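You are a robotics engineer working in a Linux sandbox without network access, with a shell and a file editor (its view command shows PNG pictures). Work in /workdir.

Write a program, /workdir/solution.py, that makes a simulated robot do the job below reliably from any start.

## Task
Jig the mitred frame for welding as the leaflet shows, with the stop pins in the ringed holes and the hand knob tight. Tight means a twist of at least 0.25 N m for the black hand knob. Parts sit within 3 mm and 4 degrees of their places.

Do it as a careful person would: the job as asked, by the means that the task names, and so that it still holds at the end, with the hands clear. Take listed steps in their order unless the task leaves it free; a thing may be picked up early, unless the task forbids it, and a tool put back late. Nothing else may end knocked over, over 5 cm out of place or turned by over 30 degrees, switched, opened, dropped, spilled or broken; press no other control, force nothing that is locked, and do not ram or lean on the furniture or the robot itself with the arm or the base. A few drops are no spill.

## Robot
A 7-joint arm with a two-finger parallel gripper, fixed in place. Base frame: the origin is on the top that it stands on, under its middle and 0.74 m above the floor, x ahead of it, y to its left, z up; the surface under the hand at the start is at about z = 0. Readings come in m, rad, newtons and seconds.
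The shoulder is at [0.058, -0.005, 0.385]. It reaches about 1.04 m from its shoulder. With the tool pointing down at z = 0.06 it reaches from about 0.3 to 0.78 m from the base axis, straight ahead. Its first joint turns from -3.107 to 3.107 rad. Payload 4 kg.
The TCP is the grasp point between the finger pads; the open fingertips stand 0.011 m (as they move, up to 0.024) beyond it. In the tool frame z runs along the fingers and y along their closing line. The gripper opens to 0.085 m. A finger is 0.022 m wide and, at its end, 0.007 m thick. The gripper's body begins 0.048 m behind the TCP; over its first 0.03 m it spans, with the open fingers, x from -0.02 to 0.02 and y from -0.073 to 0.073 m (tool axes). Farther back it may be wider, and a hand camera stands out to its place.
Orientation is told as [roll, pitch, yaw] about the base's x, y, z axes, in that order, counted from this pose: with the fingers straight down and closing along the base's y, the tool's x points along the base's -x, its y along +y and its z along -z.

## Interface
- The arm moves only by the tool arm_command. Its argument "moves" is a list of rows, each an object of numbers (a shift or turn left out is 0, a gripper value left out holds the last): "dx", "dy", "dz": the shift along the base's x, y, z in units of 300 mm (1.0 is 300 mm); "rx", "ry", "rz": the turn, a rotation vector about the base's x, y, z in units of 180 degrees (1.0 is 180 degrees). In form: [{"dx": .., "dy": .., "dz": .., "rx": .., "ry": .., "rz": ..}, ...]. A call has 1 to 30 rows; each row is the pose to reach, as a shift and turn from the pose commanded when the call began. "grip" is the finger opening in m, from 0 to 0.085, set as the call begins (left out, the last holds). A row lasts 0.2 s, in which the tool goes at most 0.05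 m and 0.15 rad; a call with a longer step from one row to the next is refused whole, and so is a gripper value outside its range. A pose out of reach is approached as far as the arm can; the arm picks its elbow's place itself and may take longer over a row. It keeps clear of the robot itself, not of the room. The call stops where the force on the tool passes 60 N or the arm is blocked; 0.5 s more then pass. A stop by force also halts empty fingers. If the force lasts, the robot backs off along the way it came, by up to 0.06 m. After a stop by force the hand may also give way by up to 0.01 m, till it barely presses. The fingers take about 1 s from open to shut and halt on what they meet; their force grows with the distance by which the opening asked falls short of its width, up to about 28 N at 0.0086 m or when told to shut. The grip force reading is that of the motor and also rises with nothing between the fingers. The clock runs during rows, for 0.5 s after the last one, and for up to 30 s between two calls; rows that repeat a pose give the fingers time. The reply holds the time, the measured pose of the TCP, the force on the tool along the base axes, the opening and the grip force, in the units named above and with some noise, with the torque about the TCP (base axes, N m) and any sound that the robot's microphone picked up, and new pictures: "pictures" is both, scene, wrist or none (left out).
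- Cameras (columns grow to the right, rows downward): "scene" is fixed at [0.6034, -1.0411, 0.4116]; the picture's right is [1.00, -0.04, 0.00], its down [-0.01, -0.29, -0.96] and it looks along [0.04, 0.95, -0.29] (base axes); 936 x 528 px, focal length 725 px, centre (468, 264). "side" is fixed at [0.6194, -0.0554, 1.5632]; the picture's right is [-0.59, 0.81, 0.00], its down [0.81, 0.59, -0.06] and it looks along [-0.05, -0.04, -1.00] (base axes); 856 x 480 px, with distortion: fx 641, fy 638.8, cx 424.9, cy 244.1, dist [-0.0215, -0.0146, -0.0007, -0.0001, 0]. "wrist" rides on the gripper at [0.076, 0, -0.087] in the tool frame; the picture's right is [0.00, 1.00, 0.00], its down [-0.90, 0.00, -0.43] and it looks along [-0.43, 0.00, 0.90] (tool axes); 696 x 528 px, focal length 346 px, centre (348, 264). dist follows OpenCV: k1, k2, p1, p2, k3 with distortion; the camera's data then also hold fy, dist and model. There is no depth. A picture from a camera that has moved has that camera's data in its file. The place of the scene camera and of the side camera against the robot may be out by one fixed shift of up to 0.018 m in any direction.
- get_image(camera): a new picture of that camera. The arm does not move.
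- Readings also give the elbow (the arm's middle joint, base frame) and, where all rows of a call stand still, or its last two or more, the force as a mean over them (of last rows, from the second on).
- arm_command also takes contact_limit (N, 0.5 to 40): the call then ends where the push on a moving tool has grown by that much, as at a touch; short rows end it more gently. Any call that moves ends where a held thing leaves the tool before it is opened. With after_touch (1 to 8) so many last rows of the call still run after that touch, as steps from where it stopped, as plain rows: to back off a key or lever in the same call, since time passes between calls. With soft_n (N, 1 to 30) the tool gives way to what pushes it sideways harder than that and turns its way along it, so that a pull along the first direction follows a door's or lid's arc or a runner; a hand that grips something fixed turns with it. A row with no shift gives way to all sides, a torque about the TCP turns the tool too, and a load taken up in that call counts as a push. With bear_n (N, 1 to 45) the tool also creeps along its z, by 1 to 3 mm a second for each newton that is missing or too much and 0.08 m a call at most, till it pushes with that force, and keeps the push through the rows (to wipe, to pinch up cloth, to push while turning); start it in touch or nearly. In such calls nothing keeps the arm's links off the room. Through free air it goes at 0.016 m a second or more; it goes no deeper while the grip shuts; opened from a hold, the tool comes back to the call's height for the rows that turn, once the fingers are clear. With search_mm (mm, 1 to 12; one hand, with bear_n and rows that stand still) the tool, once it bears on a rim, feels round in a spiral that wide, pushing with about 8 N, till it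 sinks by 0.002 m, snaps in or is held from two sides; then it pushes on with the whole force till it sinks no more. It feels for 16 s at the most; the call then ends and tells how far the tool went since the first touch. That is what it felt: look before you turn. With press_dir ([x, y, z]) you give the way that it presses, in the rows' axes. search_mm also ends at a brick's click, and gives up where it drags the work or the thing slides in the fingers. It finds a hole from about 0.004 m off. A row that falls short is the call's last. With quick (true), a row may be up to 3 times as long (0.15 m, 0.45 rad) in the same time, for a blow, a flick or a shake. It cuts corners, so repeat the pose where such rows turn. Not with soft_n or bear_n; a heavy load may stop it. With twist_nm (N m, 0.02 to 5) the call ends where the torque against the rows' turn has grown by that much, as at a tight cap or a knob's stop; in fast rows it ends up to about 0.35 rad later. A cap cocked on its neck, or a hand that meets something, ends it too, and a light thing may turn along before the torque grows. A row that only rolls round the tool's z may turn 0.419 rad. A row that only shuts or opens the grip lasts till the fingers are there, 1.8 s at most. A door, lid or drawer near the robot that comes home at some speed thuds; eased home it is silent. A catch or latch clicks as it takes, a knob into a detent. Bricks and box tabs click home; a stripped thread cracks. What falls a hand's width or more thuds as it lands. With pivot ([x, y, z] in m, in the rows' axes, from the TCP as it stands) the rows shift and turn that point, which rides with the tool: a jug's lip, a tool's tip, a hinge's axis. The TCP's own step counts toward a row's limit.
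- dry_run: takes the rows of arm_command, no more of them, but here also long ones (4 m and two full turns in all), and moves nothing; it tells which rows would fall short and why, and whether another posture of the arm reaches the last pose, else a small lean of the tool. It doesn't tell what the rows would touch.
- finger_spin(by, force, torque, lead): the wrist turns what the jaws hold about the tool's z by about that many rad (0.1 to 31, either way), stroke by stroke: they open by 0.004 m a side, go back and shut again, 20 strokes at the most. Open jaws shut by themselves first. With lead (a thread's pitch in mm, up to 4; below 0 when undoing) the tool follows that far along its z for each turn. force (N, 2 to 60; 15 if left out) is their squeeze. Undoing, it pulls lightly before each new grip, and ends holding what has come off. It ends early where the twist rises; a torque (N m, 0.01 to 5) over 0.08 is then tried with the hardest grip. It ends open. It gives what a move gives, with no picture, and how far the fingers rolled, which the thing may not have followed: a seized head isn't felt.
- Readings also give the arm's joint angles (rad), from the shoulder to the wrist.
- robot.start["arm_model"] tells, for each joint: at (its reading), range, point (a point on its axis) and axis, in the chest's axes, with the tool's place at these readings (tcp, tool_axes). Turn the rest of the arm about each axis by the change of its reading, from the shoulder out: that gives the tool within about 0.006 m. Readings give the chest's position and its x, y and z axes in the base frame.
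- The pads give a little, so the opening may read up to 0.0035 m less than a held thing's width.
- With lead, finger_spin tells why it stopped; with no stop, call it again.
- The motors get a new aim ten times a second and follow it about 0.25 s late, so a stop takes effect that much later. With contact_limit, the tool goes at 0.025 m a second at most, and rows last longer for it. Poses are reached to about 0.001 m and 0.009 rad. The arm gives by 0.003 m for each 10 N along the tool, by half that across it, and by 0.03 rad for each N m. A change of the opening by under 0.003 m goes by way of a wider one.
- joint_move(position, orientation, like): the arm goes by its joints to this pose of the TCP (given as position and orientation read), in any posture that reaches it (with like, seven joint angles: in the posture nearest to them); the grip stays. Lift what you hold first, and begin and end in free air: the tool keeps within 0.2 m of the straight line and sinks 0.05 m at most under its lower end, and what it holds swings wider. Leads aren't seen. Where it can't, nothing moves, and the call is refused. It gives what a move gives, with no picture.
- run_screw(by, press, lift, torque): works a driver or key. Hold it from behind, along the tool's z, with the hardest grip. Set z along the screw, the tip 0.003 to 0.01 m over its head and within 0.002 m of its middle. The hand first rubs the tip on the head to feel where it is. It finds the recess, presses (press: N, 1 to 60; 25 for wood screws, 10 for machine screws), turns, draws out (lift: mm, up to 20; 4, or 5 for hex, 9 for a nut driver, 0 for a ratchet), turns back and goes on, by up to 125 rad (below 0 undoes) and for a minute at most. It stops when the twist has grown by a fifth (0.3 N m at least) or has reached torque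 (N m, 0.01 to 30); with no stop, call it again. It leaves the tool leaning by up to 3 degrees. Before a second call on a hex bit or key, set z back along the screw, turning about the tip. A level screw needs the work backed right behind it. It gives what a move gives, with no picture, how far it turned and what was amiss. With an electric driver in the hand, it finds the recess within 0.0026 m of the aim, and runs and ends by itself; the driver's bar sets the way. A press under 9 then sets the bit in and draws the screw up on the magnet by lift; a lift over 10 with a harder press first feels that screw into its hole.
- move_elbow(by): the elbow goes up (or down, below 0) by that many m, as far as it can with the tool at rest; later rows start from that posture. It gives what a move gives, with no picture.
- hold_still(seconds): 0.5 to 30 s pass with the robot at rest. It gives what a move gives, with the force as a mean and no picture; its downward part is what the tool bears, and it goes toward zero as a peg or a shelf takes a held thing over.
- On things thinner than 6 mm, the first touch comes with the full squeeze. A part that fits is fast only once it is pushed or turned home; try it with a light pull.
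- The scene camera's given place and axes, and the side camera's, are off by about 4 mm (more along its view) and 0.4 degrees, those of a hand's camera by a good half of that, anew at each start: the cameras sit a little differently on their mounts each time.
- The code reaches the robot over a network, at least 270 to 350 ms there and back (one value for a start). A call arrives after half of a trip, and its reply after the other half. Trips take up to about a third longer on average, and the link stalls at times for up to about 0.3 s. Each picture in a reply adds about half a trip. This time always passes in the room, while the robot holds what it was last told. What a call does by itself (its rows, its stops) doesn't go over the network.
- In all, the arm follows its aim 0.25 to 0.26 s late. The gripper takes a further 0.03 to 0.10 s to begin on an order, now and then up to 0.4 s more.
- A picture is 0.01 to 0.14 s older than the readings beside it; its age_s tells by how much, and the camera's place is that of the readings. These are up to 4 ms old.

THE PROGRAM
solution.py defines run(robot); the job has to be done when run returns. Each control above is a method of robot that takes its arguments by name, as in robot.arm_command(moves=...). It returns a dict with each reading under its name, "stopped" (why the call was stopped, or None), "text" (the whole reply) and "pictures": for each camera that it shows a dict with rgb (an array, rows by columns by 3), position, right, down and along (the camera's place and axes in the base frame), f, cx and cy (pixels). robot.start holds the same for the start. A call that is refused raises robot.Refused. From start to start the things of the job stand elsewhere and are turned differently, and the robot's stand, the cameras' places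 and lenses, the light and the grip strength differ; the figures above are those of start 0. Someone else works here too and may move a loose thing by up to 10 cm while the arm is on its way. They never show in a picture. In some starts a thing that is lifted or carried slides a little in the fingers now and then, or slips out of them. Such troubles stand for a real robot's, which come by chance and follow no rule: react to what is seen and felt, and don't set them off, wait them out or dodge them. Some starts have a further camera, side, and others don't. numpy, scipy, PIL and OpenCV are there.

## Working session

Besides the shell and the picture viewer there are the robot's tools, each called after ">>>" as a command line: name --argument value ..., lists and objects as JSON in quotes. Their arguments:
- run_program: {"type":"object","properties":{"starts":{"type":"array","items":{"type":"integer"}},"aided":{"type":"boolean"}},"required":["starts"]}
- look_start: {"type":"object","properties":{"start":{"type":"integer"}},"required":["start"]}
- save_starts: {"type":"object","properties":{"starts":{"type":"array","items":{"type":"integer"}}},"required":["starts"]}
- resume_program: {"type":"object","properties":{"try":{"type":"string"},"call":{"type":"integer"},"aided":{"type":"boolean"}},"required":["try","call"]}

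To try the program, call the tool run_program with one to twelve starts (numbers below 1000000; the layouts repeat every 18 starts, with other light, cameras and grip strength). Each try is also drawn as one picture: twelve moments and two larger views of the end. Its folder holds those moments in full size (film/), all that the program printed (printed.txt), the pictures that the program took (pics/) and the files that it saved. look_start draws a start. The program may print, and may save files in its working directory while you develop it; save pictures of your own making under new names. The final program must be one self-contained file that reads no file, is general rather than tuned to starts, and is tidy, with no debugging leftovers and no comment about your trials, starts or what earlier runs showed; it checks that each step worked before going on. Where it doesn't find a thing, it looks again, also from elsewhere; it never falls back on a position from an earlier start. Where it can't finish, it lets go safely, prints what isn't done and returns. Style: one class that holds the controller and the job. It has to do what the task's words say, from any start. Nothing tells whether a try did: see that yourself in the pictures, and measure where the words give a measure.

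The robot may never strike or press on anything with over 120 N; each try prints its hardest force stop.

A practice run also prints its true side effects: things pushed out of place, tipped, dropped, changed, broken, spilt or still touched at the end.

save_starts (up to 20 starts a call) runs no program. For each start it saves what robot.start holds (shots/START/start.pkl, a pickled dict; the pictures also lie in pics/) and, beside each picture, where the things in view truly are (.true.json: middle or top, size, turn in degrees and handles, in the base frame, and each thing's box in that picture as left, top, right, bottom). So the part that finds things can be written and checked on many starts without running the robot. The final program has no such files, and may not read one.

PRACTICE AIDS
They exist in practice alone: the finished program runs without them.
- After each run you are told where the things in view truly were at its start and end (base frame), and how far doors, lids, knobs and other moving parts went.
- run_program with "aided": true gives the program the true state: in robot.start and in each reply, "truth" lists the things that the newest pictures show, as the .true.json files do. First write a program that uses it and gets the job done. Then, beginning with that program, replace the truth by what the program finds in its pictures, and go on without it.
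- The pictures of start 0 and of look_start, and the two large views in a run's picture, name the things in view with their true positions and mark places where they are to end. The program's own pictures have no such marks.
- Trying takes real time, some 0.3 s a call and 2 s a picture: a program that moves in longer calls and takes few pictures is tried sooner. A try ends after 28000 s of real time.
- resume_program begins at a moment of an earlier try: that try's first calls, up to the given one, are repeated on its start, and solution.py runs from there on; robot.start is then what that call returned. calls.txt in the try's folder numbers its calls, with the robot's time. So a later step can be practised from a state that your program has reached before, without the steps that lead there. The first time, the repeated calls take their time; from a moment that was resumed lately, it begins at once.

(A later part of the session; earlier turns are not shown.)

```bash
cd /workdir; cat src/a_geometry.py src/b_vision.py src/c_class.py
```

```text
"""Jig a mitred frame for welding: six stop pins, four tubes, the clamp bridge and the hand knob.

Everything is found with the wrist camera by fitting the outlines of the known parts. Poses are
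4 x 4 matrices in the base frame, lengths are in metres. A solid is (pose, half sizes, corner radius).
"""
from contextlib import suppress
from functools import lru_cache
from itertools import islice, product
from types import SimpleNamespace

import cv2
import numpy as np
from scipy.ndimage import binary_fill_holes, map_coordinates
from scipy.spatial.transform import Rotation

X, Y, Z = np.eye(3)


# ---------------------------------------------------------------- geometry

def frame(axes=np.eye(3), origin=(0, 0, 0)):
    pose = np.eye(4)
    pose[:3, :3], pose[:3, 3] = axes, origin
    return pose


def shift(x=0.0, y=0.0, z=0.0):
    return frame(origin=(x, y, z))


def turn(vector):
    return frame(cv2.Rodrigues(np.asarray(vector, float))[0])


def inverse(pose):
    return frame(pose[:3, :3].T, -pose[:3, :3].T @ pose[:3, 3])


def apply(pose, points):
    return points @ pose[:3, :3].T + pose[:3, 3]


def unit(vector):
    return vector / (np.linalg.norm(vector, axis=-1, keepdims=True) + 1e-12)


def difference(start, end):
    """The shift and the rotation vector, in base axes, that take one pose to the other."""
    return np.r_[end[:3, 3] - start[:3, 3], Rotation.from_matrix(end[:3, :3] @ start[:3, :3].T).as_rotvec()]


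def moved(pose, step):
    """The pose after a shift and a turn about its own origin, both in base axes."""
    return frame(turn(step[3:])[:3, :3] @ pose[:3, :3], pose[:3, 3] + step[:3])


def tilt_between(a, b):
    """The shortest rotation vector that takes direction a to direction b."""
    axis = np.cross(a, b)
    return unit(axis) * np.arctan2(np.linalg.norm(axis), a @ b)


def heading(vector):
    return np.arctan2(vector[1], vector[0])


def box(low, high, round_=False):
    half = np.abs(np.subtract(high, low)) / 2
    return shift(*np.add(low, high) / 2), half, half[0] if round_ else 0.0


def post(radius, low, high, x=0.0, y=0.0):
    return box((x - radius, y - radius, low), (x + radius, y + radius, high), True)


def placed(pose, solids):
    return [(pose @ own, half, radius) for own, half, radius in solids]


def skin(solids, spacing):
    """Points all over the surfaces of the solids."""
    points = []
    for pose, half, radius in solids:
        ticks = [np.linspace(-h, h, int(np.ceil(2 * h / spacing)) + 1) for h in half]
        grid = np.stack(np.meshgrid(*ticks), -1).reshape(-1, 3)
        grid = grid[np.isclose(np.abs(grid), half).any(1)]
        if radius:
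            grid[:, :2] *= radius / np.maximum(np.hypot(grid[:, :1], grid[:, 1:2]), radius)
        points.append(apply(pose, grid))
    return np.vstack(points)


def distance(points, solids):
    """The signed distance from each point to the nearest of the solids."""
    nearest = np.full(points.shape[:-1], np.inf)
    for pose, half, radius in solids:
        x, y, z = np.moveaxis(np.abs((points - pose[:3, 3]) @ pose[:3, :3]) - half + (radius, radius, 0), -1, 0)
        side = np.hypot(np.maximum(x, 0), np.maximum(y, 0)) + np.minimum(np.maximum(x, y), 0) - radius
        gap = np.hypot(np.maximum(side, 0), np.maximum(z, 0)) + np.minimum(np.maximum(side, z), 0)
        nearest = np.minimum(nearest, gap)
    return nearest


def clearance(points, solids, floor, enough=0.03):
    """The least room, counted up to enough, that points keep beyond their own margins from the solids and the floor."""
    points, margins = points[:, :3], points[:, 3]
    least = min(enough, np.min(points[:, 2] - floor - margins))
    low, high = points.min(0), points.max(0)
    for solid in solids:
        centre, extent = solid[0][:3, 3], np.abs(solid[0][:3, :3]) @ solid[1] + max(least, 0) + margins.max()
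        if (centre + extent > low).all() and (centre - extent < high).all():
            near = np.flatnonzero(points[:, 2] < centre[2] + extent[2])
            near = near[(np.abs(points[near, :2] - centre[:2]) < extent[:2]).all(1)]
            least = np.min(distance(points[near], [solid]) - margins[near], initial=least)
    return least


def blocked(eye, points, solids):
    """Which points are hidden from the eye by one of the solids."""
    hidden = np.zeros(len(points), bool)
    for pose, half, _ in solids:
        start = apply(inverse(pose), eye)
        ray = apply(inverse(pose), points) - start + 1e-12
        a, b = (-half - start) / ray, (half - start) / ray
        enter, leave = np.minimum(a, b).max(1), np.maximum(a, b).min(1)
        hidden |= (enter < leave) & (enter < 0.995) & (leave > 0)
    return hidden


def lathe(*profile):
    """The corner points of a convex body of revolution, from (radius, height) pairs."""
    angles = np.linspace(0, 2 * np.pi, 32, endpoint=False)
    return np.array([(r * np.cos(a), r * np.sin(a), z) for r, z in profile for a in angles])


def face(x, y, z):
    """The corners of a level rectangle at height z."""
    return np.array(list(product((-x, x), (-y, y), [z])))


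def mitred(length):
    """The top face of a tube, whose long side faces +y. Its other faces mirror the table and show poorly."""
    return np.array([(end * (length / 2 - 0.0125 + y), y, 0.0123) for y in (-0.0113, 0.0113) for end in (-1, 1)])


# ---------------------------------------------------------------- the robot and the parts

SHOULDER = np.array([0.06, 0.0, 0.385])
UPPER_ARM, FOREARM, WRIST_TO_TCP = 0.4212, 0.3144, 0.3095
DOWN = np.diag([-1.0, 1.0, -1.0, 1.0])
OUTWARD = DOWN @ turn(Z * np.pi)
STAND = [box((-0.095, -0.127, 0.065), (0.118, 0.218, 0.101)), post(0.12, 0.0, 0.065),
         post(0.05, 0.1, 0.44, x=0.06), post(0.045, 0.1, 0.115, -0.055, 0.173), post(0.027, 0.1, 1.0, -0.055, 0.173)]


def fingertip(opening):
    """How far the fingertips stand beyond the TCP."""
    return float(np.interp(opening, (0.025, 0.05, 0.07, 0.085), (0.024, 0.0212, 0.0165, 0.011)))


def finger_solids(opening):
    """The pads and the links that carry them, in the tool frame."""
    tip, face = fingertip(opening), opening / 2
    inner, outer = np.array([face + 0.0073, tip - 0.0435]), np.array([face + 0.0253, tip - 0.051])
    knee = np.array([0.0553, -0.0636]) + np.array([0.0087, -0.0239]) * opening / 0.085
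    solids = [box((-0.011, face, tip - 0.005), (0.011, face + 0.007, tip)),
              box((-0.011, face, tip - 0.038), (0.011, face + 0.0135, tip - 0.005))]
    for start, end, wide in ((inner, outer, 0.0135), (inner, (0.0127, -0.077), 0.0195),
                             (outer, knee, 0.0135), (knee, (0.0306, -0.0836), 0.0135)):
        link = shift(0, *start) @ turn(X * heading(end - start))
        solids += placed(link, [box((-wide, -0.006, -0.007), (wide, np.hypot(*(end - start)) + 0.006, 0.007))])
    return solids + placed(turn(Z * np.pi), solids) + [box((-0.02, -0.037, -0.078), (0.02, 0.037, -0.048))]


HAND_BODY = [box((-0.038, -0.045, -0.1), (0.038, 0.045, -0.078)), post(0.046, -0.33, -0.1),
             box((-0.056, -0.019, -0.119), (-0.033, 0.019, -0.079)), box((0.035, -0.022, -0.118), (0.1, 0.022, -0.08)),
             box((0.035, -0.046, -0.162), (0.077, 0.046, -0.14))]



@lru_cache(maxsize=32)
def hand_skin(opening):
    """Points on the hand in the tool frame, each with the room that it should keep as a fourth value."""
    points = np.r_[skin(finger_solids(opening)[:2], 0.005), skin(finger_solids(opening)[6:8], 0.005),
                   skin(finger_solids(opening), 0.012), skin(HAND_BODY, 0.018)]
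    return np.c_[points, np.clip(-0.1 * points[:, 2], 0, 0.009)]


def polar(tools):
    """Tool poses as the arm feels them: the wrist's azimuth and radius about the shoulder, the TCP's
    height, the sines of the tool's lean outward and sideways, and its roll from camera outward."""
    along, facing = tools[..., :3, 2], tools[..., :3, 0]
    wrist = tools[..., :3, 3] - WRIST_TO_TCP * along - SHOULDER
    facing = facing + (along - Z) * facing[..., 2:] / (1.000001 - along[..., 2:])
    wrist, lean, facing = (v[..., 0] + 1j * v[..., 1] for v in (wrist, along, facing))
    lean = np.where(along[..., 2] < 0, lean * np.abs(wrist) / wrist, 1)
    return np.stack([np.angle(wrist), np.abs(wrist), tools[..., 2, 3], lean.real, lean.imag, np.angle(facing / wrist)], -1)


def from_polar(azimuth, radius, height, out, side, roll):
    lean = tilt_between(-Z, np.array([out, side, -np.sqrt(1 - out ** 2 - side ** 2)]))
    return (shift(*SHOULDER[:2]) @ turn(Z * azimuth) @ shift(radius + WRIST_TO_TCP * out, WRIST_TO_TCP * side, height)
            @ turn(lean) @ turn(Z * roll) @ OUTWARD)


def strain(tools):
    """How awkward tool poses are for the arm with its elbow up; infinite where it can't take them."""
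    _, radius, height, out, side, roll = np.moveaxis(polar(tools), -1, 0)
    lean = np.minimum(np.hypot(out, side), 1)
    down = np.sqrt(1 - lean ** 2)
    rise = height + WRIST_TO_TCP * down - SHOULDER[2]
    reach = np.hypot(radius, rise)
    slope = np.arctan2(rise, radius) - np.arccos(
        np.clip((FOREARM ** 2 + reach ** 2 - UPPER_ARM ** 2) / (2 * FOREARM * reach), -1, 1))
    straight = out * np.cos(slope) - down * np.sin(slope)
    spare = np.minimum(np.minimum(0.727 - reach, reach - 0.252), radius - 0.2)
    able = (spare > 0) & (np.abs(roll) < 2.85) & (lean < 0.8) & (straight > -0.3)
    return np.where(able, lean + 0.015 * roll ** 4 + 0.5 * np.exp(-np.abs(spare) / 0.012), np.inf)


def effort(start, end):
    """The length of a move; a turn of 3 rad takes as long as a shift of 1 m."""
    step = difference(start, end)
    return max(np.linalg.norm(step[:3]), np.linalg.norm(step[3:]) / 3)


def leg(start, end, stride, eased=False):
    """The poses, at most a stride apart, that lead from one polar place to another."""
    rough = [from_polar(*place) for place in np.linspace(start, end, 7)]
    length = 6 * max(map(effort, rough, rough[1:]))
    shares = np.linspace(0, 1, 2 + int(length * (1.5 if eased else 1) / stride))[1:]
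    return [from_polar(*(start + (end - start) * (t * t * (3 - 2 * t) if eased else t))) for t in shares]


PLATE_TOP = 0.042
RINGED_HOLES = np.array([(-0.1, 0.1), (0.1, 0.1), (0.15, 0.0), (-0.15, 0.0), (-0.1, -0.1), (0.1, -0.1)])
LEAFLET_FACE = shift(0, -0.021, 0.1325) @ turn(X * np.radians(60))


def model(colour, hulls, solids, count=1, floors=(0.0, PLATE_TOP)):
    """A kind of thing: its colour, the convex pieces of its outline, its solids and the heights it may stand at."""
    core = np.linspace(hulls[0].mean(0), hulls[0], 10)[1:-1].reshape(-1, 3)
    return SimpleNamespace(colour=colour, hulls=hulls, solids=solids, skin=skin(solids, 0.006), core=core,
                           count=count, floors=floors)


MODELS = {
    'plate': model('ring', [lathe((0.0165, 0.0)) + (x, y, 0) for x, y in RINGED_HOLES],
                   [box((-0.175, -0.125, -0.0125), (0.175, 0.125, 0)), post(0.004, 0, 0.049)]
                   + [post(0.016, -PLATE_TOP, 0, x, y) for x in (-0.15, 0.15) for y in (-0.1, 0.1)]),
    'rack': model('brown', [face(0.0825, 0.055, 0.011)], [box((-0.0825, -0.055, -0.011), (0.0825, 0.055, 0.011))]),
    'leaflet': model('pale', [apply(LEAFLET_FACE, face(0.21, 0.152, 0))],
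                     placed(LEAFLET_FACE, [box((-0.212, -0.155, -0.12), (0.212, 0.155, 0.002))])),
    'pin': model('brass', [lathe((0.0125, -0.01), (0.0125, 0.024), (0.009, 0.03)),
                           lathe((0.0058, -0.03), (0.0077, -0.0283), (0.0077, -0.01))],
                 [post(0.0125, -0.01, 0.03), post(0.0078, -0.03, -0.01)], 6, (0.0, 0.004, 0.022, PLATE_TOP)),
    'long': model('steel', [mitred(0.273)], [box((-0.124, -0.0125, -0.0125), (0.124, 0.0125, 0.0125)),
                                            box((-0.135, 0.004, -0.0125), (0.135, 0.0125, 0.0125))], 2),
    'short': model('steel', [mitred(0.173)], [box((-0.074, -0.0125, -0.0125), (0.074, 0.0125, 0.0125)),
                                             box((-0.085, 0.004, -0.0125), (0.085, 0.0125, 0.0125))], 2),
    'bridge': model('red', [face(0.084, 0.015, 0.005)], [box((-0.084, -0.015, -0.005), (0.084, 0.015, 0.005))],
                    floors=(0.0, 0.012, PLATE_TOP, PLATE_TOP + 0.025)),
    'knob': model('black', [lathe((0.019, 0.001), (0.0198, 0.004), (0.0198, 0.011), (0.018, 0.014))],
                  [post(0.0215, 0, 0.014), post(0.01, -0.014, 0)]),
}

CRADLE = [box((-0.058, -0.019, -0.017), (0.058, 0.019, -0.011))] + [
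    box((x - 0.009, -0.024, -0.017), (x + 0.009, 0.024, -0.005)) for x in (-0.05, 0.05)]

# The ways in which a thing rests: its footprint, two heights that it fills, and its possible poses there.
EITHER_WAY = [shift(z=0.0125), shift(z=0.0125) @ turn(Z * np.pi)]
RESTS = {
    'rack': [((0.165, 0.11), (0.022,), [shift(z=0.011)])],
    'pin': [((0.025, 0.025), (0.03, 0.05), [shift(z=0.03)]),
            ((0.025, 0.025), (0.008, 0.03), [shift(z=0.01), shift(z=0.03) @ turn(X * np.pi)]),
            ((0.055, 0.022), (0.009, 0.016), [pose @ turn(Y * np.pi / 2) for pose in EITHER_WAY])],
    'long': [((0.25, 0.025), (0.0245,), EITHER_WAY)],
    'short': [((0.15, 0.025), (0.0245,), EITHER_WAY)],
    'bridge': [((0.168, 0.03), (0.0215,), [shift(z=0.017)]), ((0.168, 0.03), (0.0095,), [shift(z=0.005)])],
    'knob': [((0.04, 0.04), (0.026,), [shift(z=0.014)])],
}
PARTS = ('pin', 'long', 'short', 'bridge', 'knob')
TUBES = ('long', 'short')
LEVEL = (0.02, 0.02, 1e-5, 1e-4, 1e-4, 0.2)
FREE = (0.02, 0.02, 0.004, 0.15, 0.15, 0.2)
IN_HAND = (0.003, 0.0002, 0.002, 0.002, 0.08, 0.002)
TUBE_IN_HAND = (0.003, 0.0002, 0.00003, 0.0002, 0.08, 0.002)


def levelled(kind, pose):
    """The pose turned to the nearest way of resting on a level top."""
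    up = pose[2, :3]
    nearest = max([Z, -Z] + ([unit(up * (1, 1, 0))] if kind == 'pin' else []), key=lambda axis: axis @ up)
    return moved(pose, np.r_[0, 0, 0, tilt_between(pose[:3, :3] @ nearest, Z)])



def grips(width, points, pitches, depths, rolls={0: 0}, bases=(np.eye(4),)):
    """Ways to hold a part: (tool pose in the part's frame, width held, the open fingers' gap to it, how poor it is).

    The choices come as {value: cost}; depth is how far the held point lies beyond the TCP.
    """
    return [(shift(*point) @ base @ turn(X * np.radians(roll)) @ turn(Y * np.radians(pitch)) @ OUTWARD @ shift(z=-depth),
             width, gap, points[point] + pitches[pitch] + depths[depth] + rolls[roll] + GAPS[gap])
            for point, base, pitch, depth, roll, gap in product(points, bases, pitches, depths, rolls, GAPS)]


def both_ways(costs):
    return {sign * value: cost for value, cost in costs.items() for sign in (1, -1)}


def along_x(costs):
    return {(x, 0, 0): cost for x, cost in both_ways(costs).items()}


def spins(count):
    return [turn(Z * angle) for angle in np.linspace(0, 2 * np.pi, count, endpoint=False)]


def handling(ways, turns, slots, slot_turns, way_in, leeway=(0.003, 0.003, 0.003), play=0.003):
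    """How a kind of part is gripped and fitted.

    turns are those that leave it looking the same. way_in lists the (outward, up) offsets from its
< truncated lines 324-329 >
...         slot_turns=slot_turns, way_in=way_in, leeway=leeway, play=play)


GAPS = {0.009: 0, 0.006: 0.15, 0.0035: 0.6}
PITCHES = both_ways({0: 0, 7: 0.02, 14: 0.04, 21: 0.06, 28: 0.1, 35: 0.2})
ROLLS = both_ways({0: 0, 6: 0.35, 12: 0.8})
HANDLING = {
    'pin': handling(grips(0.025, {(0, 0, 0.012): 0, (0, 0, 0.021): 0.25, (0, 0, 0.002): 0.4}, {**PITCHES, **both_ways({45: 0.3, 90: 0.2})},
                          {0.01: 0, 0.017: 0.2, 0.021: 0.4})
                    + grips(0.06, {(0, 0, 0): 1.0}, {0: 0}, {0.013: 0, 0.016: 0.2}, ROLLS, [turn(X * np.pi / 2), turn(-X * np.pi / 2)]),
                    spins(24), [shift(x, y, 0.01) for x, y in RINGED_HOLES], spins(16), [(0, 0.04), (0, 0.023)]),
    'long': handling(grips(0.025, along_x({0: 0, 0.012: 0.15, 0.024: 0.4}), PITCHES, {0.0165: 0, 0.02: 0.2}, bases=spins(2)),
                     spins(1), [spin @ shift(0, 0.075, 0.0125) for spin in spins(2)], spins(1),
                     [(-0.003, 0.054), (-0.002, 0.005)], (0.0011, 0.0017, 0.003)),
    'short': handling(grips(0.025, along_x({0.03: 0, 0.038: 0.3}), PITCHES, {0.0165: 0, 0.02: 0.2}, bases=spins(2)),
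                      spins(1), [spin @ shift(0, 0.1247, 0.0125) for spin in spins(4)[1::2]], spins(1),
                      [(-0.003, 0.054), (-0.003, 0.03), (0, 0.028)]),
    'bridge': handling(grips(0.03, along_x({0: 0.1, 0.012: 0, 0.024: 0.05, 0.032: 0.3}), PITCHES, {0.0175: 0, 0.02: 0.2}, ROLLS),
                       spins(2), [spins(4)[1] @ shift(z=0.03)], spins(2), [(0, 0.04), (0, 0.027)]),
    'knob': handling(grips(0.041, {(0, 0, 0.007): 0}, PITCHES, {0.014: 0, 0.019: 0.2}, ROLLS),
                     spins(24), [spins(4)[1] @ shift(z=0.058)], spins(2), [(0, 0.022), (0, 0.008)], play=0.006),
}
KNOB_HOME = 0.049
STAND_OFF = 0.055
RELEASE = 0.012
SET_DOWN = [(0, 0.03), (0, 0.006)]
TRIES, STEPS = 7, 50

# ---------------------------------------------------------------- vision

def log_colours(rgb):
    """Log red/green, log blue/green and log green: the first two don't change with shade."""
    red, green, blue = np.moveaxis(np.log(cv2.GaussianBlur(rgb.astype(np.float32), (0, 0), 0.7) + 6), -1, 0)
    return red - green, blue - green, green


def table_tint(pictures):
    """The commonest tint among the well lit pixels, which is that of the table."""
    redness, blueness, light = np.concatenate([np.reshape(log_colours(rgb[::4, ::4]), (3, -1)) for rgb in pictures], 1)
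    tints = np.c_[redness, blueness][light > np.log(70)]
    counts, reds, blues = np.histogram2d(*tints.T, bins=50, range=((-0.4, 0.6), (-0.8, 0.2)))
    i, j = np.unravel_index(np.argmax(cv2.blur(counts, (3, 3))), counts.shape)
    return np.median(tints[np.hypot(*(tints - (reds[i], blues[j])).T) < 0.08], 0)


def colour_maps(rgb, tint):
    """For each colour of thing a mask of its pixels, and a map that falls off at its edges."""
    redness, blueness, light = log_colours(rgb)
    glare = (rgb[..., 1] > 244) & (blueness < min(-0.08, tint[1] + 0.15))
    lit, white = light > np.log(22), light > np.log(225)
    redness, blueness = redness - tint[0], blueness - tint[1]
    table = (np.hypot(redness, blueness) < 0.07) & (light > np.log(60))
    light = light - (np.median(light[table]) if table.sum() > 2000 else np.log(160))
    grey = (blueness > 0.12) & (redness < -0.045)
    brass = ((blueness < -0.16) | glare) & (redness < 0.28) & lit
    masks = {'table': table, 'brass': brass | (binary_fill_holes(brass) & white), 'steel': grey & (light > -0.7),
             'black': grey | (light < -1.3), 'pale': grey & (light > -0.35),
             'red': (redness > 0.33) & (blueness > -0.3) & lit, 'ring': (blueness < 0.13) & (light > -0.7),
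             'brown': (blueness > 0.055) & (np.abs(redness - 0.05) < 0.12) & (light > -1.5)}
    greyness = np.clip(blueness / 0.25, 0, 1)
    return masks, dict(masks, steel=np.float16(greyness + 1.5 * light), black=np.float16(greyness - 1.2 * light),
                       red=np.float16(masks['red'] * np.clip(2 + light, 0, 1.5)))


def project(view, points):
    """Pixel places and depths of points; those behind the camera land far outside the picture."""
    local = apply(inverse(view.eye), points)
    depth = local[..., 2:]
    return np.where(depth > 0.01, view.centre + view.f * local[..., :2] / np.maximum(depth, 0.01), -1e5), depth[..., 0]


def sample(image, pixels):
    """The nearest pixels' values, and 0 outside the picture."""
    u, v = np.moveaxis(np.rint(pixels).astype(int), -1, 0)
    inside = (u >= 0) & (u < image.shape[1]) & (v >= 0) & (v < image.shape[0])
    return image[np.where(inside, v, 0), np.where(inside, u, 0)] * inside


def covered(view, solids, grow=2):
    """The pixels that the solids cover."""
    mask = np.zeros(view.rgb.shape[:2], np.uint8)
    for solid in solids:
        pixels, depth = project(view, skin([solid], max(solid[1].max() / 4, 0.008)))
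        if (depth > 0.01).sum() > 2:
            cv2.fillConvexPoly(mask, cv2.convexHull(np.rint(pixels[depth > 0.01]).astype(np.int32)), 1)
    return cv2.dilate(mask, np.ones((2 * grow + 1, 2 * grow + 1), np.uint8)) > 0


def apart(view, solids):
    """The view with the pixels that show the solids left out."""
    return SimpleNamespace(**{**vars(view), 'clear': view.clear & ~covered(view, solids, 1)})


def votes(view, colour, lookalikes, screens):
    """+1 where a pixel has the colour, -1 where it hasn't, and 0 where it can't tell."""
    coloured = view.masks[colour]
    unsure = ~view.clear | covered(view, lookalikes) | (covered(view, screens) & ~coloured)
    return np.where(unsure, 0, np.where(coloured, 1, -1)).astype(np.int8)


def evidence(views, ballots, points):
    """The mean vote, from -1 to 1, of the views that can tell about each point."""
    cast = np.array([sample(ballot, project(view, points)[0]) for view, ballot in zip(views, ballots)])
    return cast.sum(0) / np.maximum(np.abs(cast).sum(0), 1)


def ring_centres(view, height):
    """Where the yellow rings in a view lie, if they lie at that height."""
    contours, links = cv2.findContours(view.masks['brass'].astype(np.uint8), cv2.RETR_CCOMP, cv2.CHAIN_APPROX_NONE)
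    centres = []
    for contour, link in zip(contours, links[0] if contours else ()):
        if link[2] >= 0:
            rays = np.c_[(contour[:, 0] - view.centre) / view.f, np.ones(len(contour))] @ view.eye[:3, :3].T
            rim = view.eye[:2, 3] + rays[:, :2] * (height - view.eye[2, 3]) / rays[:, 2:]
            if np.abs(np.hypot(*(rim - rim.mean(0)).T) - 0.0165).max() < 0.004:
                centres.append(rim.mean(0))
    return centres


def lattice(low, high, cell):
    """A grid of level places, indexed by x and then y."""
    return np.stack(np.meshgrid(*(np.arange(a, b, cell) for a, b in zip(low, high)), indexing='ij'), -1)


def inset(polygon, places):
    """How far inside a convex polygon the places lie."""
    outward = unit((np.roll(polygon, -1, 0) - polygon)[:, ::-1] * (1, -1))
    return np.min(np.sum(polygon * outward, 1) - places[..., :2] @ outward.T, -1)


def footprints(views, ballots, size, heights, area, near=None, cell=0.003):
    """Yield level poses in the area, best first, at which a prism of that size and span of heights fits the votes."""
    low, high = area.min(0), area.max(0)
    if near is not None:
        low, high = np.clip(near - 0.17, low, high), np.clip(near + 0.17, low, high)
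    grid = lattice(low - size[0] / 2, high + size[0] / 2, cell)
    found = np.min([evidence(views, ballots, np.insert(grid, 2, z, -1)) for z in heights], 0)
    half = np.array(size) / 2
    stride = max(1, int(half[1] / cell / 4) + 1)
    seeds = np.argwhere(cv2.blur(found, (2 * stride + 1,) * 2)[::stride, ::stride] > 0.3) * stride
    seeds = seeds[inset(area, grid[seeds[:, 0], seeds[:, 1]]) > 0.035]
    along, across = np.linspace(-1, 1, 4 + int(half[0] / half[1])), np.linspace(-1, 1, 4)
    inside = np.array(list(product(along, across))) * (half - min(0.35 * half[1], 0.007))
    around = np.array([(a, s) for a in along for s in (-1, 1)] + [(s, a) for a in 2 * list(across) for s in (-1, 1)])
    around = np.where(np.abs(around) == 1, around * (half + 0.008), around * half)
    yaws = np.linspace(0, np.pi, 1 if size[0] == size[1] else int(half[0] / 0.0025), endpoint=False)
    scores = np.zeros((len(seeds), len(yaws)))
    for i, yaw in enumerate(yaws):
        axes = turn(Z * yaw)[:2, :2].T / cell
        scores[:, i] = (sample(found.T, seeds[:, None] + inside @ axes).mean(1)
                        - 0.7 * np.maximum(sample(found.T, seeds[:, None] + around @ axes), 0).mean(1))
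    places = grid[seeds[:, 0], seeds[:, 1]]
    while scores.size and scores.max() > 0.35:
        seed, i = np.unravel_index(scores.argmax(), scores.shape)
        pose = shift(*places[seed]) @ turn(Z * yaws[i])
        scores[(np.abs((places - places[seed]) @ pose[:2, :2]) < half + 0.005).all(1)] = 0
        yield pose


def outline(view, hulls, pose, spacing=3.0):
    """Points along the outline of a thing in the picture, and the outward pixel normals there."""
    shapes = []
    for hull in hulls:
        corners = apply(pose, hull)
        pixels, depth = project(view, corners)
        if depth.min() < 0.011:
            return np.zeros((0, 3)), np.zeros((0, 2))
        order = cv2.convexHull(pixels.astype(np.float32), returnPoints=False)[:, 0]
        order = np.r_[order, order[0]]
        sides = np.diff(pixels[order], axis=0)
        shapes.append((corners[order], pixels[order][:-1], np.hypot(*sides.T), unit(sides[:, ::-1] * (1, -1))))
    points, normals = [], []
    for shape in shapes:
        corners, _, lengths, outward = shape
        run = np.r_[0, np.cumsum(lengths)]
        at = np.arange(spacing / 2, run[-1], max(spacing, run[-1] / 400))
        side = np.searchsorted(run, at) - 1
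        here = corners[side] + ((at - run[side]) / lengths[side])[:, None] * (corners[side + 1] - corners[side])
        free = np.ones(len(at), bool)
        for other in shapes:
            if other is not shape:
                free &= ((project(view, here)[0][:, None] - other[1]) * other[3]).sum(-1).max(1) > 1.5
        points.append(here[free])
        normals.append(outward[side][free])
    return np.vstack(points), np.vstack(normals)


def edges(view, hulls, colour, pose, reach, screens):
    """Seek the real edge across the expected outline.

    Gives the visible outline points, the direction in space in which each shows a shift, how far
    off the edge was found (nan where none was), the size of a pixel there, and the visible share.
    """
    points, normals = outline(view, hulls, pose)
    pixels, depth = project(view, points)
    seen = sample(view.clear, pixels - 4 * normals) & sample(view.clear, pixels + 4 * normals)
    seen[seen] = ~blocked(view.eye[:3, 3], points[seen], screens)
    points, normals, pixels, grain = points[seen], normals[seen], pixels[seen], depth[seen] / view.f
    if not seen.any():
        return points, points, grain, grain, 0.0

    def profile(image, offsets):
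        places = pixels[:, None] + offsets[..., None] * normals[:, None]
        return map_coordinates(image, (places[..., 1], places[..., 0]), np.float32, order=1, mode='nearest')

    span = max(2.5, reach / np.median(grain))
    offsets = np.arange(-span - 2.5, span + 2.75, 0.5)
    level = profile(view.maps[colour].astype(np.float32), offsets[None])
    drop = (level[:, :-10] + level[:, 2:-8] - level[:, 8:-2] - level[:, 10:]) / 2
    best = np.argmax(drop * (1 - 0.35 * np.abs(offsets[5:-5]) / span), 1)
    found = drop[np.arange(len(best)), best] > 0.5
    offset = offsets[5:-5][best]
    near = np.arange(-2.5, 2.6, 0.5)
    for _ in range(2):
        colours = np.stack([profile(view.rgb[..., c], offset[:, None] + near) for c in range(3)], -1)
        change = unit(colours[:, -3:].sum(1) - colours[:, :3].sum(1))
        slope = np.maximum(np.sum(np.diff(colours, axis=1) * change[:, None], -1), 1e-3) ** 2
        offset = offset + slope @ (near[1:] - 0.25) / slope.sum(1)
    lean = np.sum(normals * (pixels - view.centre), 1) / view.f
    directions = np.c_[normals, -lean] @ view.eye[:3, :3].T
    return points, directions, np.where(found, offset * grain, np.nan), grain, seen.mean()


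def robust_step(rows, misses, grain, reach, spread, so_far):
    """The least squares step for edge misses, blind to outliers and held by a prior of that spread."""
    found = np.isfinite(misses)
    rows, misses, noise = rows[found], misses[found], 1.5 * grain[found]
    width, step = np.maximum(reach / 3, 0.7 * grain[found]), np.zeros(len(spread))
    for _ in range(4):
        weighted = rows.T / (noise ** 2 * (1 + ((misses - rows @ step) / width) ** 2) ** 2)
        step = np.linalg.solve(weighted @ rows + np.diag(spread ** -2.0), weighted @ misses - so_far / spread ** 2)
    return step


def fit(views, hulls, colour, pose, spread, reach=0.006, screens=(), axes=np.eye(3)):
    """Fit a thing's outline to the pictures; spread is the prior on its shift and turn along the axes.

    Gives the pose, the share of the visible outline that lies on edges, and how many views' worth was visible.
    """
    total, spread = np.zeros(6), np.array(spread, float)
    for within in np.geomspace(reach, 0.0015, 5):
        found = [edges(view, hulls, colour, pose, within, screens) for view in views]
        points, directions, misses, grain = (np.concatenate([one[i] for one in found]) for i in range(4))
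        rows = np.c_[directions @ axes, np.cross(points - pose[:3, 3], directions) @ axes]
        step = robust_step(rows, misses, grain, within, spread, total)
        total += step
        pose = moved(pose, np.r_[axes @ step[:3], axes @ step[3:]])
    on_edge = 1 / (1 + ((np.nan_to_num(misses, nan=1.0) - rows @ step) / np.maximum(1.5 * grain, 0.0012)) ** 4)
    return pose, on_edge.sum() / max(len(on_edge), 1), sum(one[4] for one in found)


class Trouble(Exception):
    """A step didn't go as planned."""


class FrameJigger:
    """Drives the arm, keeps a model of the bench, and does the job."""

    def __init__(self, robot):
        self.robot = robot
        self.reading = robot.start
        picture = robot.start['pictures']['wrist']
        axes = Rotation.from_matrix(np.column_stack([picture[k] for k in ('right', 'down', 'along')]))
        self.mount = inverse(self.pose) @ frame(axes.as_matrix(), picture['position'])
        self.tint = None
        self.plate = None
        self.table = 0.0
        self.fixtures = {'stand': STAND}
        self.parts = []
        self.failures = []
        self.held = None
        self.hold = None
        self.width = None
        self.engaged = False
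        self.scans = 0

    @property
    def pose(self):
        """The measured pose of the TCP."""
        axes = Rotation.from_euler('xyz', self.reading['orientation']).as_matrix()
        return frame(axes, self.reading['position']) @ DOWN
```

```bash
cd /workdir; sed -n 318,332p src/a_geometry.py; cat src/d_see.py src/e_move.py
```

```text
def handling(ways, turns, slots, slot_turns, way_in, leeway=(0.003, 0.003, 0.003), play=0.003):
    """How a kind of part is gripped and fitted.

    turns are those that leave it looking the same. way_in lists the (outward, up) offsets from its
    slot by which it is brought in; from the last of them it goes straight down. leeway is how far it
    may sit from its slot, and play how far the fingers' opening may be from the width held.
    """
    tools, widths, gaps, costs = map(np.array, zip(*ways))
    return SimpleNamespace(tools=tools, widths=widths, gaps=gaps, costs=costs, turns=np.array(turns), slots=slots,
                           slot_turns=slot_turns, way_in=way_in, leeway=leeway, play=play)


GAPS = {0.009: 0, 0.006: 0.15, 0.0035: 0.6}
    # ------------------------------------------------------------ seeing

    def located(self, without=None):
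        """The parts that lie at a known place, bar one."""
        return [part for part in self.parts if part is not without and part is not self.held and not part.lost]

    def solids(self, without=None):
        """All that is known to stand on the bench, bar one part."""
        return sum(self.fixtures.values(), []) + [
            solid for part in self.located(without) for solid in placed(part.pose, MODELS[part.kind].solids)]

    def develop(self, view):
        """Give a view its camera pose, its colour maps and the mask of what the fingers leave clear."""
        view.eye = view.hand @ self.mount
        view.masks, view.maps = colour_maps(view.rgb, self.tint)
        view.clear = ~covered(view, placed(view.hand, finger_solids(view.opening)), 4)
        view.clear[[0, -1]] = view.clear[:, [0, -1]] = False

    def find_plate(self, views):
        """Match the pattern of the ringed holes to the rings in the views."""
        centres = np.reshape([centre for view in views for centre in ring_centres(view, PLATE_TOP)], (-1, 2))
        best = 3.0
        for yaw in np.radians(np.arange(0, 180, 1.5) if len(centres) else []):
            pattern = RINGED_HOLES @ turn(Z * yaw)[:2, :2].T
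            places = (centres[:, None] - pattern).reshape(-1, 2)
            misses = np.linalg.norm((places[:, None] + pattern)[:, :, None] - centres, axis=-1).min(-1)
            scores = np.exp(-(misses / 0.008) ** 2).sum(1)
            if scores.max() > best:
                best, pose = scores.max(), shift(*places[scores.argmax()], PLATE_TOP) @ turn(Z * yaw)
                self.plate = pose if pose[:2, 1] @ pose[:2, 3] > 0 else pose @ turn(Z * np.pi)
        if self.plate is None:
            raise Trouble('the plate was not found')

    def calibrate(self, views):
        """Refine the plate's pose and the camera's mounting together, on the rings."""
        spread, total = np.r_[0.01, 0.01, 0.002, 0.05, [0.002] * 3, [0.004] * 3], np.zeros(10)
        screens = STAND + self.fixtures.get('leaflet', [])
        for reach in (0.004, 0.003, 0.002, 0.0015, 0.0015):
            rows, misses, grains = [], [], []
            for view in views:
                points, directions, miss, grain, _ = edges(view, MODELS['plate'].hulls, 'ring', self.plate, reach, screens)
                axes = view.eye[:3, :3]
                rows.append(np.c_[directions, np.cross(points - self.plate[:3, 3], directions)[:, 2],
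                                  -directions @ axes, -np.cross(points - view.eye[:3, 3], directions) @ axes])
                misses.append(miss)
                grains.append(grain)
            step = robust_step(np.vstack(rows), np.hstack(misses), np.hstack(grains), reach, spread, total)
            total += step
            self.plate = moved(self.plate, np.r_[step[:3], 0, 0, step[3]])
            self.mount = self.mount @ shift(*step[4:7]) @ turn(step[7:])
            for view in views:
                view.eye = view.hand @ self.mount
        self.table = self.plate[2, 3] - PLATE_TOP
        self.fixtures['plate'] = placed(self.plate, MODELS['plate'].solids)

    def find_leaflet(self, views):
        """Find the leaflet, which leans behind the plate."""
        bench = self.plate @ shift(z=-PLATE_TOP)
        ballots = [votes(view, 'pale', STAND + self.fixtures['plate'], []) for view in views]
        ticks = np.linspace(-1, 1, 6)
        inside = np.array([(0.198 * x, 0.14 * y, 0) for x in ticks for y in ticks])
        around = np.array([(0.225 * x, 0.167 * y, 0) for x in ticks for y in ticks if max(abs(x), abs(y)) == 1])
        places = np.array(list(product(np.arange(-0.5, 0.5, 0.015), np.arange(0.15, 0.5, 0.015), [0])))
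        guesses = []
        for yaw in np.radians(np.arange(-30, 31, 4)):
            points = apply(turn(Z * yaw) @ LEAFLET_FACE, np.r_[inside, around])
            found = evidence(views, ballots, apply(bench, places[:, None] + points))
            scores = found[:, :len(inside)].mean(1) - found[:, len(inside):].mean(1)
            guesses.append((scores.max(), bench @ shift(*places[scores.argmax()]) @ turn(Z * yaw)))
        score, pose = max(guesses, key=lambda guess: guess[0])
        if score < 0.6:
            raise Trouble('the leaflet was not found')
        self.leaflet = fit(views, MODELS['leaflet'].hulls, 'pale', pose, LEVEL, 0.015, self.fixtures['plate'])[0]
        self.fixtures['leaflet'] = placed(self.leaflet, MODELS['leaflet'].solids)

    def find_bench(self, views):
        """Outline the table top. A wall rises from its edge behind the leaflet."""
        grid = np.insert(lattice((-0.3, -1.2), (1.3, 1.2), 0.01), 2, self.table, -1)
        ballots = [votes(view, 'table', [], self.solids()) for view in views]
        wood = cv2.morphologyEx(np.uint8(evidence(views, ballots, grid) > 0.3), cv2.MORPH_OPEN, np.ones((3, 3)))
        bench = self.plate @ shift(z=-PLATE_TOP)
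        under = distance(grid, placed(bench, [box((-0.25, -0.2, -0.01), (0.25, 0.2, 0.01))])) < 0
        labels = cv2.connectedComponents(wood | under)[1]
        top = grid[labels == labels[under][0]]
        self.bench = cv2.convexHull(np.float32(top[:, :2]))[:, 0]
        wall = apply(inverse(bench), top)[:, 1].max() - 0.01
        self.fixtures['wall'] = placed(bench, [box((-1.5, wall, 0), (1.5, wall + 0.3, 1.2))])

    def lookalikes(self, colour, without=None, rings=True):
        """What is known to have this colour, bar one part."""
        solids = [solid for part in self.located(without) if colour in (MODELS[part.kind].colour, 'black')
                  for solid in placed(part.pose, MODELS[part.kind].solids)]
        if rings and colour == 'brass':
            solids += placed(self.plate, [post(0.017, -0.001, 0, *hole) for hole in RINGED_HOLES])
        return solids

    def sifted(self, views, kind, without=None, rings=True):
        """The views less the places where a part would merge with a thing of its own colour."""
        return [apart(view, self.lookalikes(MODELS[kind].colour, without, rings)) for view in views]

    def ballots(self, views, colour):
        """The views' votes for a further thing of this colour; the look of what is already known doesn't count."""
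        screens = [solid for solid in self.solids() if solid is not self.fixtures['wall'][0]]
        greys = [solid for name, solids in self.fixtures.items() for solid in solids
                 if name == 'leaflet' or name != 'wall' and colour not in ('brass', 'red')]
        return [votes(view, colour, self.lookalikes(colour) + greys, screens) for view in views]

    def measure(self, views, kind, pose, screens, reach=0.007):
        """Fit a part as lying flat on what is under it, unless a tilted pose suits the pictures clearly better."""
        shape = MODELS[kind]
        free = fit(views, shape.hulls, shape.colour, pose, FREE, reach, screens)
        flat = levelled(kind, free[0])
        tilted = np.ptp(apply(free[0], shape.core) - apply(flat, shape.core), axis=0).max() > 0.004
        lowest = apply(flat, shape.skin)[:, 2].min() - self.table
        floor = min(shape.floors, key=lambda z: abs(z - lowest))
        flat = fit(views, shape.hulls, shape.colour, shift(z=floor - lowest) @ flat, LEVEL, 0.004, screens)
        return free if flat[1] < 0.7 and free[1] > flat[1] + (0.15 if tilted else 0.3) else flat

    def lacking(self, kind):
        return MODELS[kind].count - sum(part.kind == kind for part in self.parts)

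    def candidates(self, views, ballots, kind, near):
        """Rough poses at which the votes suggest a part, on the table or on the plate."""
        top = apply(self.plate, 1.12 * face(0.175, 0.125, 0)[[0, 2, 3, 1]])[:, :2]
        for (size, heights, rests), (area, floor) in product(RESTS[kind], ((self.bench, 0), (top, PLATE_TOP))):
            places = footprints(views, ballots, size, np.add(heights, self.table + floor), area, near)
            for place, rest in product(islice(places, self.lacking(kind) + 3), rests):
                yield shift(z=self.table + floor) @ place @ rest

    def seek(self, views, near=None, guesses=()):
        """Add to the model the parts that it lacks and that the views show, anywhere or near a place."""
        for kind in filter(self.lacking, PARTS):
            shape, screens, finds = MODELS[kind], self.solids(), []
            ballots, sifted = self.ballots(views, shape.colour), self.sifted(views, kind)
            starts = [guess.pose for guess in guesses if guess.kind == kind] + list(self.candidates(views, ballots, kind, near))
            slots = [self.slot_pose(kind, slot) for slot in self.open_slots(kind)]
            starts += [pose for pose in slots if self.support(views, kind, pose)[0] > 0.8]
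            beyond = shape.core.mean(0) + np.outer((-1, 1), X * np.ptp(shape.core[:, 0]) * 0.85)
            for start in starts:
                pose, share, _ = self.measure(sifted, kind, start, screens)
                overrun = np.maximum(evidence(views, ballots, apply(pose, beyond)), 0).mean() * (kind != 'pin')
                finds.append((share * self.support(views, kind, pose)[0] - 0.6 * overrun, pose))
            for merit, pose in sorted(finds, key=lambda find: -find[0]):
                if self.lacking(kind) and merit > 0.35 and np.mean(distance(apply(pose, shape.core), self.solids()) < 0) < 0.3:
                    share, seen = self.support(self.sifted(views, kind, rings=False), kind, pose)
                    if share > 0.75 and seen > 0.4:
                        self.parts.append(SimpleNamespace(kind=kind, pose=pose, slot=self.slot_of(kind, pose), lost=False, put_off=False, share=merit))
        for part in self.parts:
            if part.kind == 'bridge' and 0.013 < part.pose[2, 3] - self.table < 0.021:
                self.fixtures.setdefault('cradle', placed(part.pose, CRADLE))

    def support(self, views, kind, pose, without=None):
        """The share of the visible core of a part at this pose that has its colour, and how many views' worth is visible."""
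        core, hits = apply(pose, MODELS[kind].core), []
        for view in views:
            pixels = project(view, core)[0]
            visible = sample(view.clear, pixels) & ~blocked(view.eye[:3, 3], core, self.solids(without))
            hits += list(sample(view.masks[MODELS[kind].colour], pixels)[visible])
        return np.mean(hits or 0), len(hits) / len(core)

    def find_rack(self, views):
        ballots = self.ballots(views, 'brown')
        size, heights, (rest,) = RESTS['rack'][0]
        for place in islice(footprints(views, ballots, size, heights, self.bench, cell=0.005), 3):
            pose, share, _ = fit(views, MODELS['rack'].hulls, 'brown', shift(z=self.table) @ place @ rest, LEVEL, 0.012,
                                 self.solids())
            if share > 0.35:
                self.fixtures['rack'] = placed(pose, MODELS['rack'].solids)
                return


    def find_clutter(self, views):
        """Box whatever else lies on the table, so that it is left alone."""
        grid = np.insert(lattice(self.bench.min(0), self.bench.max(0), 0.004), 2, self.table + 0.008, -1)
        ballots = [votes(view, 'table', [], STAND) for view in views]
        other = ((evidence(views, ballots, grid) < -0.9) & (inset(self.bench, grid) > 0.03)
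                 & (distance(grid, self.solids()) > 0.05))
        count, labels = cv2.connectedComponents(cv2.morphologyEx(np.uint8(other), cv2.MORPH_OPEN, np.ones((3, 3))))
        self.fixtures['clutter'] = []
        for blob in (grid[labels == label] for label in range(1, count)):
            centre, size, angle = cv2.minAreaRect(np.float32(blob[:, :2]))
            if len(blob) > 40 and max(size) < 0.2:
                pose = shift(*centre, self.table + 0.011) @ turn(Z * np.radians(angle))
                self.fixtures['clutter'].append((pose, np.r_[np.divide(size, 2) + 0.004, 0.011], 0.0))
    # ------------------------------------------------------------ moving

    def call(self, control, **arguments):
        """Use one of the robot's controls and keep its readings. Gives why it was stopped, if it was."""
        try:
            self.reading = getattr(self.robot, control)(**arguments)
        except self.robot.Refused as refusal:
            raise Trouble(f'{control} was refused: {refusal}') from None
        stopped = self.reading['stopped']
        if self.held and ('left the tool' in (stopped or '') or not self.grips(self.held)):
            part, self.held = self.held, None
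            part.pose, part.lost = self.pose @ self.hold, True
            raise Trouble(f'the {part.kind} slipped from the fingers')
        if control != 'move_elbow' and any(key.startswith('out of reach') for key in self.reading):
            raise Trouble('the arm fell short')
        return stopped

    def grips(self, part):
        return abs(self.reading['width'] - self.width) < HANDLING[part.kind].play

    def rows(self, poses):
        """The rows that lead through these poses; turns go on past half a circle without a jump."""
        steps = np.array([difference(self.pose, pose) for pose in poses])
        for last, step in zip(steps[:, 3:], steps[1:, 3:]):
            if np.linalg.norm(step - last) > np.pi:
                step -= 2 * np.pi * unit(step)
        return [dict(zip(('dx', 'dy', 'dz', 'rx', 'ry', 'rz'), row)) for row in (steps / np.repeat((0.3, np.pi), 3)).tolist()]

    def follow(self, poses, **options):
        return self.call('arm_command', moves=self.rows(poses), **options)

    def line(self, target, stride=0.015, **options):
        """Go straight to a pose near by. Gives why the move was stopped, if it was."""
        step, count = difference(self.pose, target), min(1 + int(effort(self.pose, target) / stride), 29)
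        return self.follow([moved(self.pose, step * min(i / count, 1)) for i in range(1, max(count, 2) + 1)], **options)

    def settle(self, target, tolerance=0.0007):
        """Trim away the arm's tracking error."""
        for gain in (1.0, 0.8, 0.7, 0.6, 0.6):
            error = difference(self.pose, target)
            if np.linalg.norm(error * (1, 1, 0.5, 0.06, 0.06, 0.08)) < tolerance:
                return
            self.line(moved(self.pose, gain * error))

    def creep(self, target):
        """Go to a pose by a way that should be free, and stop at any touch."""
        while True:
            share = min(1.0, 0.022 / max(effort(self.pose, target), 1e-6))
            if self.line(moved(self.pose, difference(self.pose, target) * share), contact_limit=6):
                return effort(self.pose, target) < 0.003
            if share == 1.0:
                return True

    def open_to(self, opening):
        self.follow([self.pose] * 2, grip=opening)

    def moving_points(self, opening=None):
        """The skin of the hand and of what it holds, in the tool frame."""
        points = hand_skin(round(self.reading['width'] if opening is None else opening, 3))
        if self.held:
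            points = np.r_[points, np.insert(apply(self.hold, MODELS[self.held.kind].skin), 3, 0, 1)]
        return points

    def room(self, poses, points, solids):
        """The least clearance of points that ride through these poses."""
        cloud = np.vstack([np.c_[apply(pose, points[:, :3]), points[:, 3]] for pose in poses])
        return clearance(cloud, solids, self.table)

    def route(self, target, points):
        """The polar corners of a free way to the target: up, round the robot, and down. None if there is none."""
        start, end, solids = polar(self.pose), polar(target), self.solids()
        tightest = min(self.room([self.pose], points, solids), self.room([target], points, solids))
        for extra, tucked in product((0, 0.02, 0.04, 0.07, 0.11, 0.16, 0.22, 0.28), (False, True)):
            stops = np.array([start, start, start, end, end, end])
            stops[1:5, 2] = max(start[2], end[2]) + extra
            if tucked:
                stops[2:4, 1], stops[2:4, 3:5] = np.clip(min(start[1], end[1]), 0.3, 0.36), 0
            legs = [leg(a, b, 0.016) for a, b in zip(stops, stops[1:])]
            if effort(self.pose, target) < 0.02 and tightest > 0:
                return stops[[0, -1]]
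            if (np.isfinite(strain(np.array(sum(legs[1:], []))[::-1][:-4])).all()
                    and self.room(sum(legs[1:4], []), points, solids) > 0.012
                    and self.room(legs[0] + legs[4], points, solids) > min(0.008, tightest - 0.001)):
                return stops
        return None

    def sweep(self, stops, **options):
        """Drive through polar corners, easing into each."""
        stride, batch = (0.034 if self.held else 0.043), []
        for start, end in zip(stops, stops[1:]):
            pieces = np.linspace(start, end, 2 + len(leg(start, end, stride, True)) // 26)
            for poses in (leg(a, b, stride, True) for a, b in zip(pieces, pieces[1:]) if np.abs(a - b).max() > 1e-4):
                if len(batch) + len(poses) > 28:
                    self.drive(batch, **options)
                    batch = []
                batch += poses
        self.drive(batch or [self.pose], **options)

    def drive(self, poses, **options):
        stopped = self.follow(poses + poses[-1:], **options)
        if stopped:
            raise Trouble(f'a free move was stopped: {stopped}')

    def travel(self, target, opening=None):
        stops = self.route(target, np.r_[self.moving_points(), self.moving_points(opening)] if opening else self.moving_points())
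        if stops is None:
            raise Trouble('no free way was found')
        self.sweep(stops, **({} if opening is None else {'grip': opening}))

    def feasible(self, stops):
        """Whether the robot itself expects to get through these polar places."""
        poses = [pose for a, b in zip([polar(self.pose), *stops], stops) if np.abs(a - b).max() > 1e-4 for pose in leg(a, b, 0.12)]
        try:
            return not poses or 'would fall short' not in self.robot.dry_run(moves=self.rows(poses[:30]))
        except self.robot.Refused:
            return True

    def unwind(self, place):
        """Rise over everything and go by the joints to a high polar place, with the elbow up and the wrist unturned."""
        rise = polar(self.pose)
        rise[2] = place[2]
        rise[1], rise[3:5] = np.clip(rise[1], 0.26, 0.6), rise[3:5] * (rise[3] > 0)
        self.line(shift(z=np.clip(0.2 - self.pose[2, 3], 0, 0.1)) @ self.pose, 0.03)
        with suppress(Trouble):
            self.sweep([polar(self.pose), rise], grip=0.0)
        pose = from_polar(*place)
        if self.call('joint_move', position=pose[:3, 3].tolist(), like=[float(place[0]), 0.1, 0, 1.9, 0, 1.1, 0],
                     orientation=Rotation.from_matrix((pose @ DOWN)[:3, :3]).as_euler('xyz').tolist()):
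            raise Trouble('the arm could not unwind')

    def keep_posture(self):
        """Keep the elbow up and the wrist unturned, as the reach is reckoned for that."""
        if abs(np.prod(np.sin(self.reading['joint angles'][1:3]))) > 0.2:
            self.call('move_elbow', by=0.2)
        joints = self.reading['joint angles']
        if abs(joints[4]) > 1.9 or abs(joints[2]) > 1.6:
            self.unwind([np.clip(polar(self.pose)[0], -1.1, 1.1), 0.34, 0.375, 0, 0, 0])
```

```bash
cd /workdir; cat src/f_look.py
```

```text
    # ------------------------------------------------------------ looking

    def take_view(self):
        self.follow([self.pose], pictures='wrist')
        picture = self.reading['pictures']['wrist']
        view = SimpleNamespace(rgb=picture['rgb'], hand=self.pose, f=picture['f'],
                               centre=np.array([picture['cx'], picture['cy']]), opening=self.reading['width'])
        if self.tint is not None:
            self.develop(view)
        return view

    def look_at(self, points, span, earlier=(), without=None, rolls=np.radians(np.arange(-135, 136, 45))):
        """Take a view of the points from that far, and from a side that the earlier views lack."""
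        centre, solids, options = points.mean(0), self.solids(without), []
        leans = [(0, 0), (0.55, 0), (0.7, 0), (-0.55, 0)] + [0.33 * spin[:2, 0] for spin in spins(8)]
        for lean, roll in product(leans, rolls):
            eye = from_polar(heading(centre - SHOULDER), 0, 0, *lean, roll) @ self.mount
            ray = eye[:3, :3] @ unit(Z - 0.15 * Y)
            eye[:3, 3] = centre - span * ray
            tool = eye @ inverse(self.mount)
            if np.isfinite(strain(tool)):
                x, y, z = apply(inverse(eye), points).T
                hidden = (blocked(eye[:3, 3], points, solids + placed(tool, finger_solids(self.reading['width'])))
                          | (np.abs(x) > 0.93 * z) | (np.abs(y) > 0.7 * z))
                alike = sum(np.exp((ray @ unit(centre - view.eye[:3, 3]) - 1) / 0.1) for view in earlier)
                travel = effort(self.pose, tool) + abs(polar(tool)[5] - polar(self.pose)[5]) / 6
                options.append((travel + 0.4 * strain(tool) + 1.5 * (1 + ray[2]) + 3 * hidden.mean() + 1.5 * alike, tool))
        for _, tool in sorted(options, key=lambda option: option[0])[:25]:
            if self.room([tool], self.moving_points(), self.solids()) > 0.02:
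                stops = self.route(tool, self.moving_points())
                if stops is not None and self.feasible(stops):
                    self.sweep(stops)
                    return self.take_view()
        raise Trouble('no place to look from was found')

    def scan(self):
        """Take views all round the bench from above anything that stands on it, each time from other places."""
        side = 1 if self.pose[1, 3] > 0 else -1
        azimuths = np.radians((-48, -16, 16, 48) if self.scans % 2 else (-64, -32, 0, 32, 64))
        rings = ((0.42, 0.375, -0.15), (0.46, 0.375, 0.45)) if self.scans % 2 else ((0.305, 0.375, 0.0), (0.33, 0.35, 0.57))
        places = [np.array([sense * side * azimuth, *ring[:2], ring[2], 0, 0])
                  for ring, sense in zip(rings, (-1, 1)) for azimuth in azimuths]
        self.scans += 1
        self.unwind(places[0])
        views = []
        for place in places:
            self.sweep([polar(self.pose), place])
            views.append(self.take_view())
        return views

    def survey(self):
        """Build the model of the bench."""
        self.parts, self.fixtures = [], {'stand': STAND}
        views = self.scan()
        self.tint = table_tint([view.rgb for view in views])
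        for view in views:
            self.develop(view)
        self.find_plate(views)
        self.calibrate(views)
        self.find_leaflet(views)
        self.find_bench(views)
        rings = apply(self.plate, np.insert(RINGED_HOLES, 2, 0, 1))
        for roll in np.radians((120, 40, -40, -120)):
            views.append(self.look_at(rings, 0.29, rolls=[roll, 0.75 * roll]))
        self.calibrate(views)
        self.find_rack(views)
        self.seek(views)
        if not any(map(self.lacking, PARTS)):
            self.find_clutter(views)

    def forget(self, part):
        self.parts = [other for other in self.parts if other is not part]

    def forget_missing(self, views):
        """Drop from the model the loose parts whose places the views show to be empty."""
        for part in self.parts:
            share, seen = self.support(views, part.kind, part.pose, part)
            if part.slot is None and share < 0.6 and seen > 0.5:
                self.forget(part)

    def inspect(self, part):
        """Look at a part's place from two sides and find anew what lies there.

        Gives the part as it was found, or None, and the views.
        """
        shape, views = MODELS[part.kind], []
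        points = apply(part.pose, np.vstack(shape.hulls))
        if part.lost:
            points = np.r_[points[:, :2].mean(0), self.table + 0.03] + face(0.08, 0.08, 0)
        for _ in range(2):
            views.append(self.look_at(points, 0.3 if part.lost else 0.2 + 0.3 * np.ptp(shape.skin[:, 0]), views, part))
        self.forget(part)
        self.forget_missing(views)
        known = len(self.parts)
        self.seek(views, part.pose[:2, 3], [part])
        found = [other for other in self.parts[known:] if other.kind == part.kind]
        return min(found, key=lambda other: np.linalg.norm(other.pose[:3, 3] - part.pose[:3, 3]), default=None), views

    def search(self):
        """Look all over the bench for the parts that are missing."""
        views = self.scan()
        self.forget_missing(views)
        self.seek(views)

    def see_held(self):
        """Measure whether the held part has slid or swung between the fingers.

        From so near, a tube's rounded edges add to its width, which therefore tells little of its depth.
        """
        kind, shape = self.held.kind, MODELS[self.held.kind]
        view, = self.sifted([self.take_view()], kind)
        pads, tube = shift(z=0.012), kind in TUBES
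        hulls = [apply(inverse(pads) @ self.hold, hull * (1, 1.05 if tube else 1, 1)) for hull in shape.hulls]
        best, merit = None, 0.4
        for x, swing in product((0, 0.007, -0.007), np.radians((0, 12, -12, 28, -28))):
            start = self.pose @ pads @ shift(x) @ turn(Y * swing)
            pose, share, _ = fit([view], hulls, shape.colour, start, TUBE_IN_HAND if tube else IN_HAND, 0.005, (), self.pose[:3, :3])
            share *= self.support([view], kind, pose @ inverse(pads) @ self.hold)[0]
            if share > merit:
                best, merit = inverse(self.pose) @ pose, share + 0.1
        self.noted2(best, merit)
        if best is not None and np.any(np.abs(difference(pads, best)[[0, 2, 4]]) > (0.0015, 0.002, 0.05)):
            self.hold = best @ inverse(pads) @ self.hold

    def noted2(self, *a):
        pass
```

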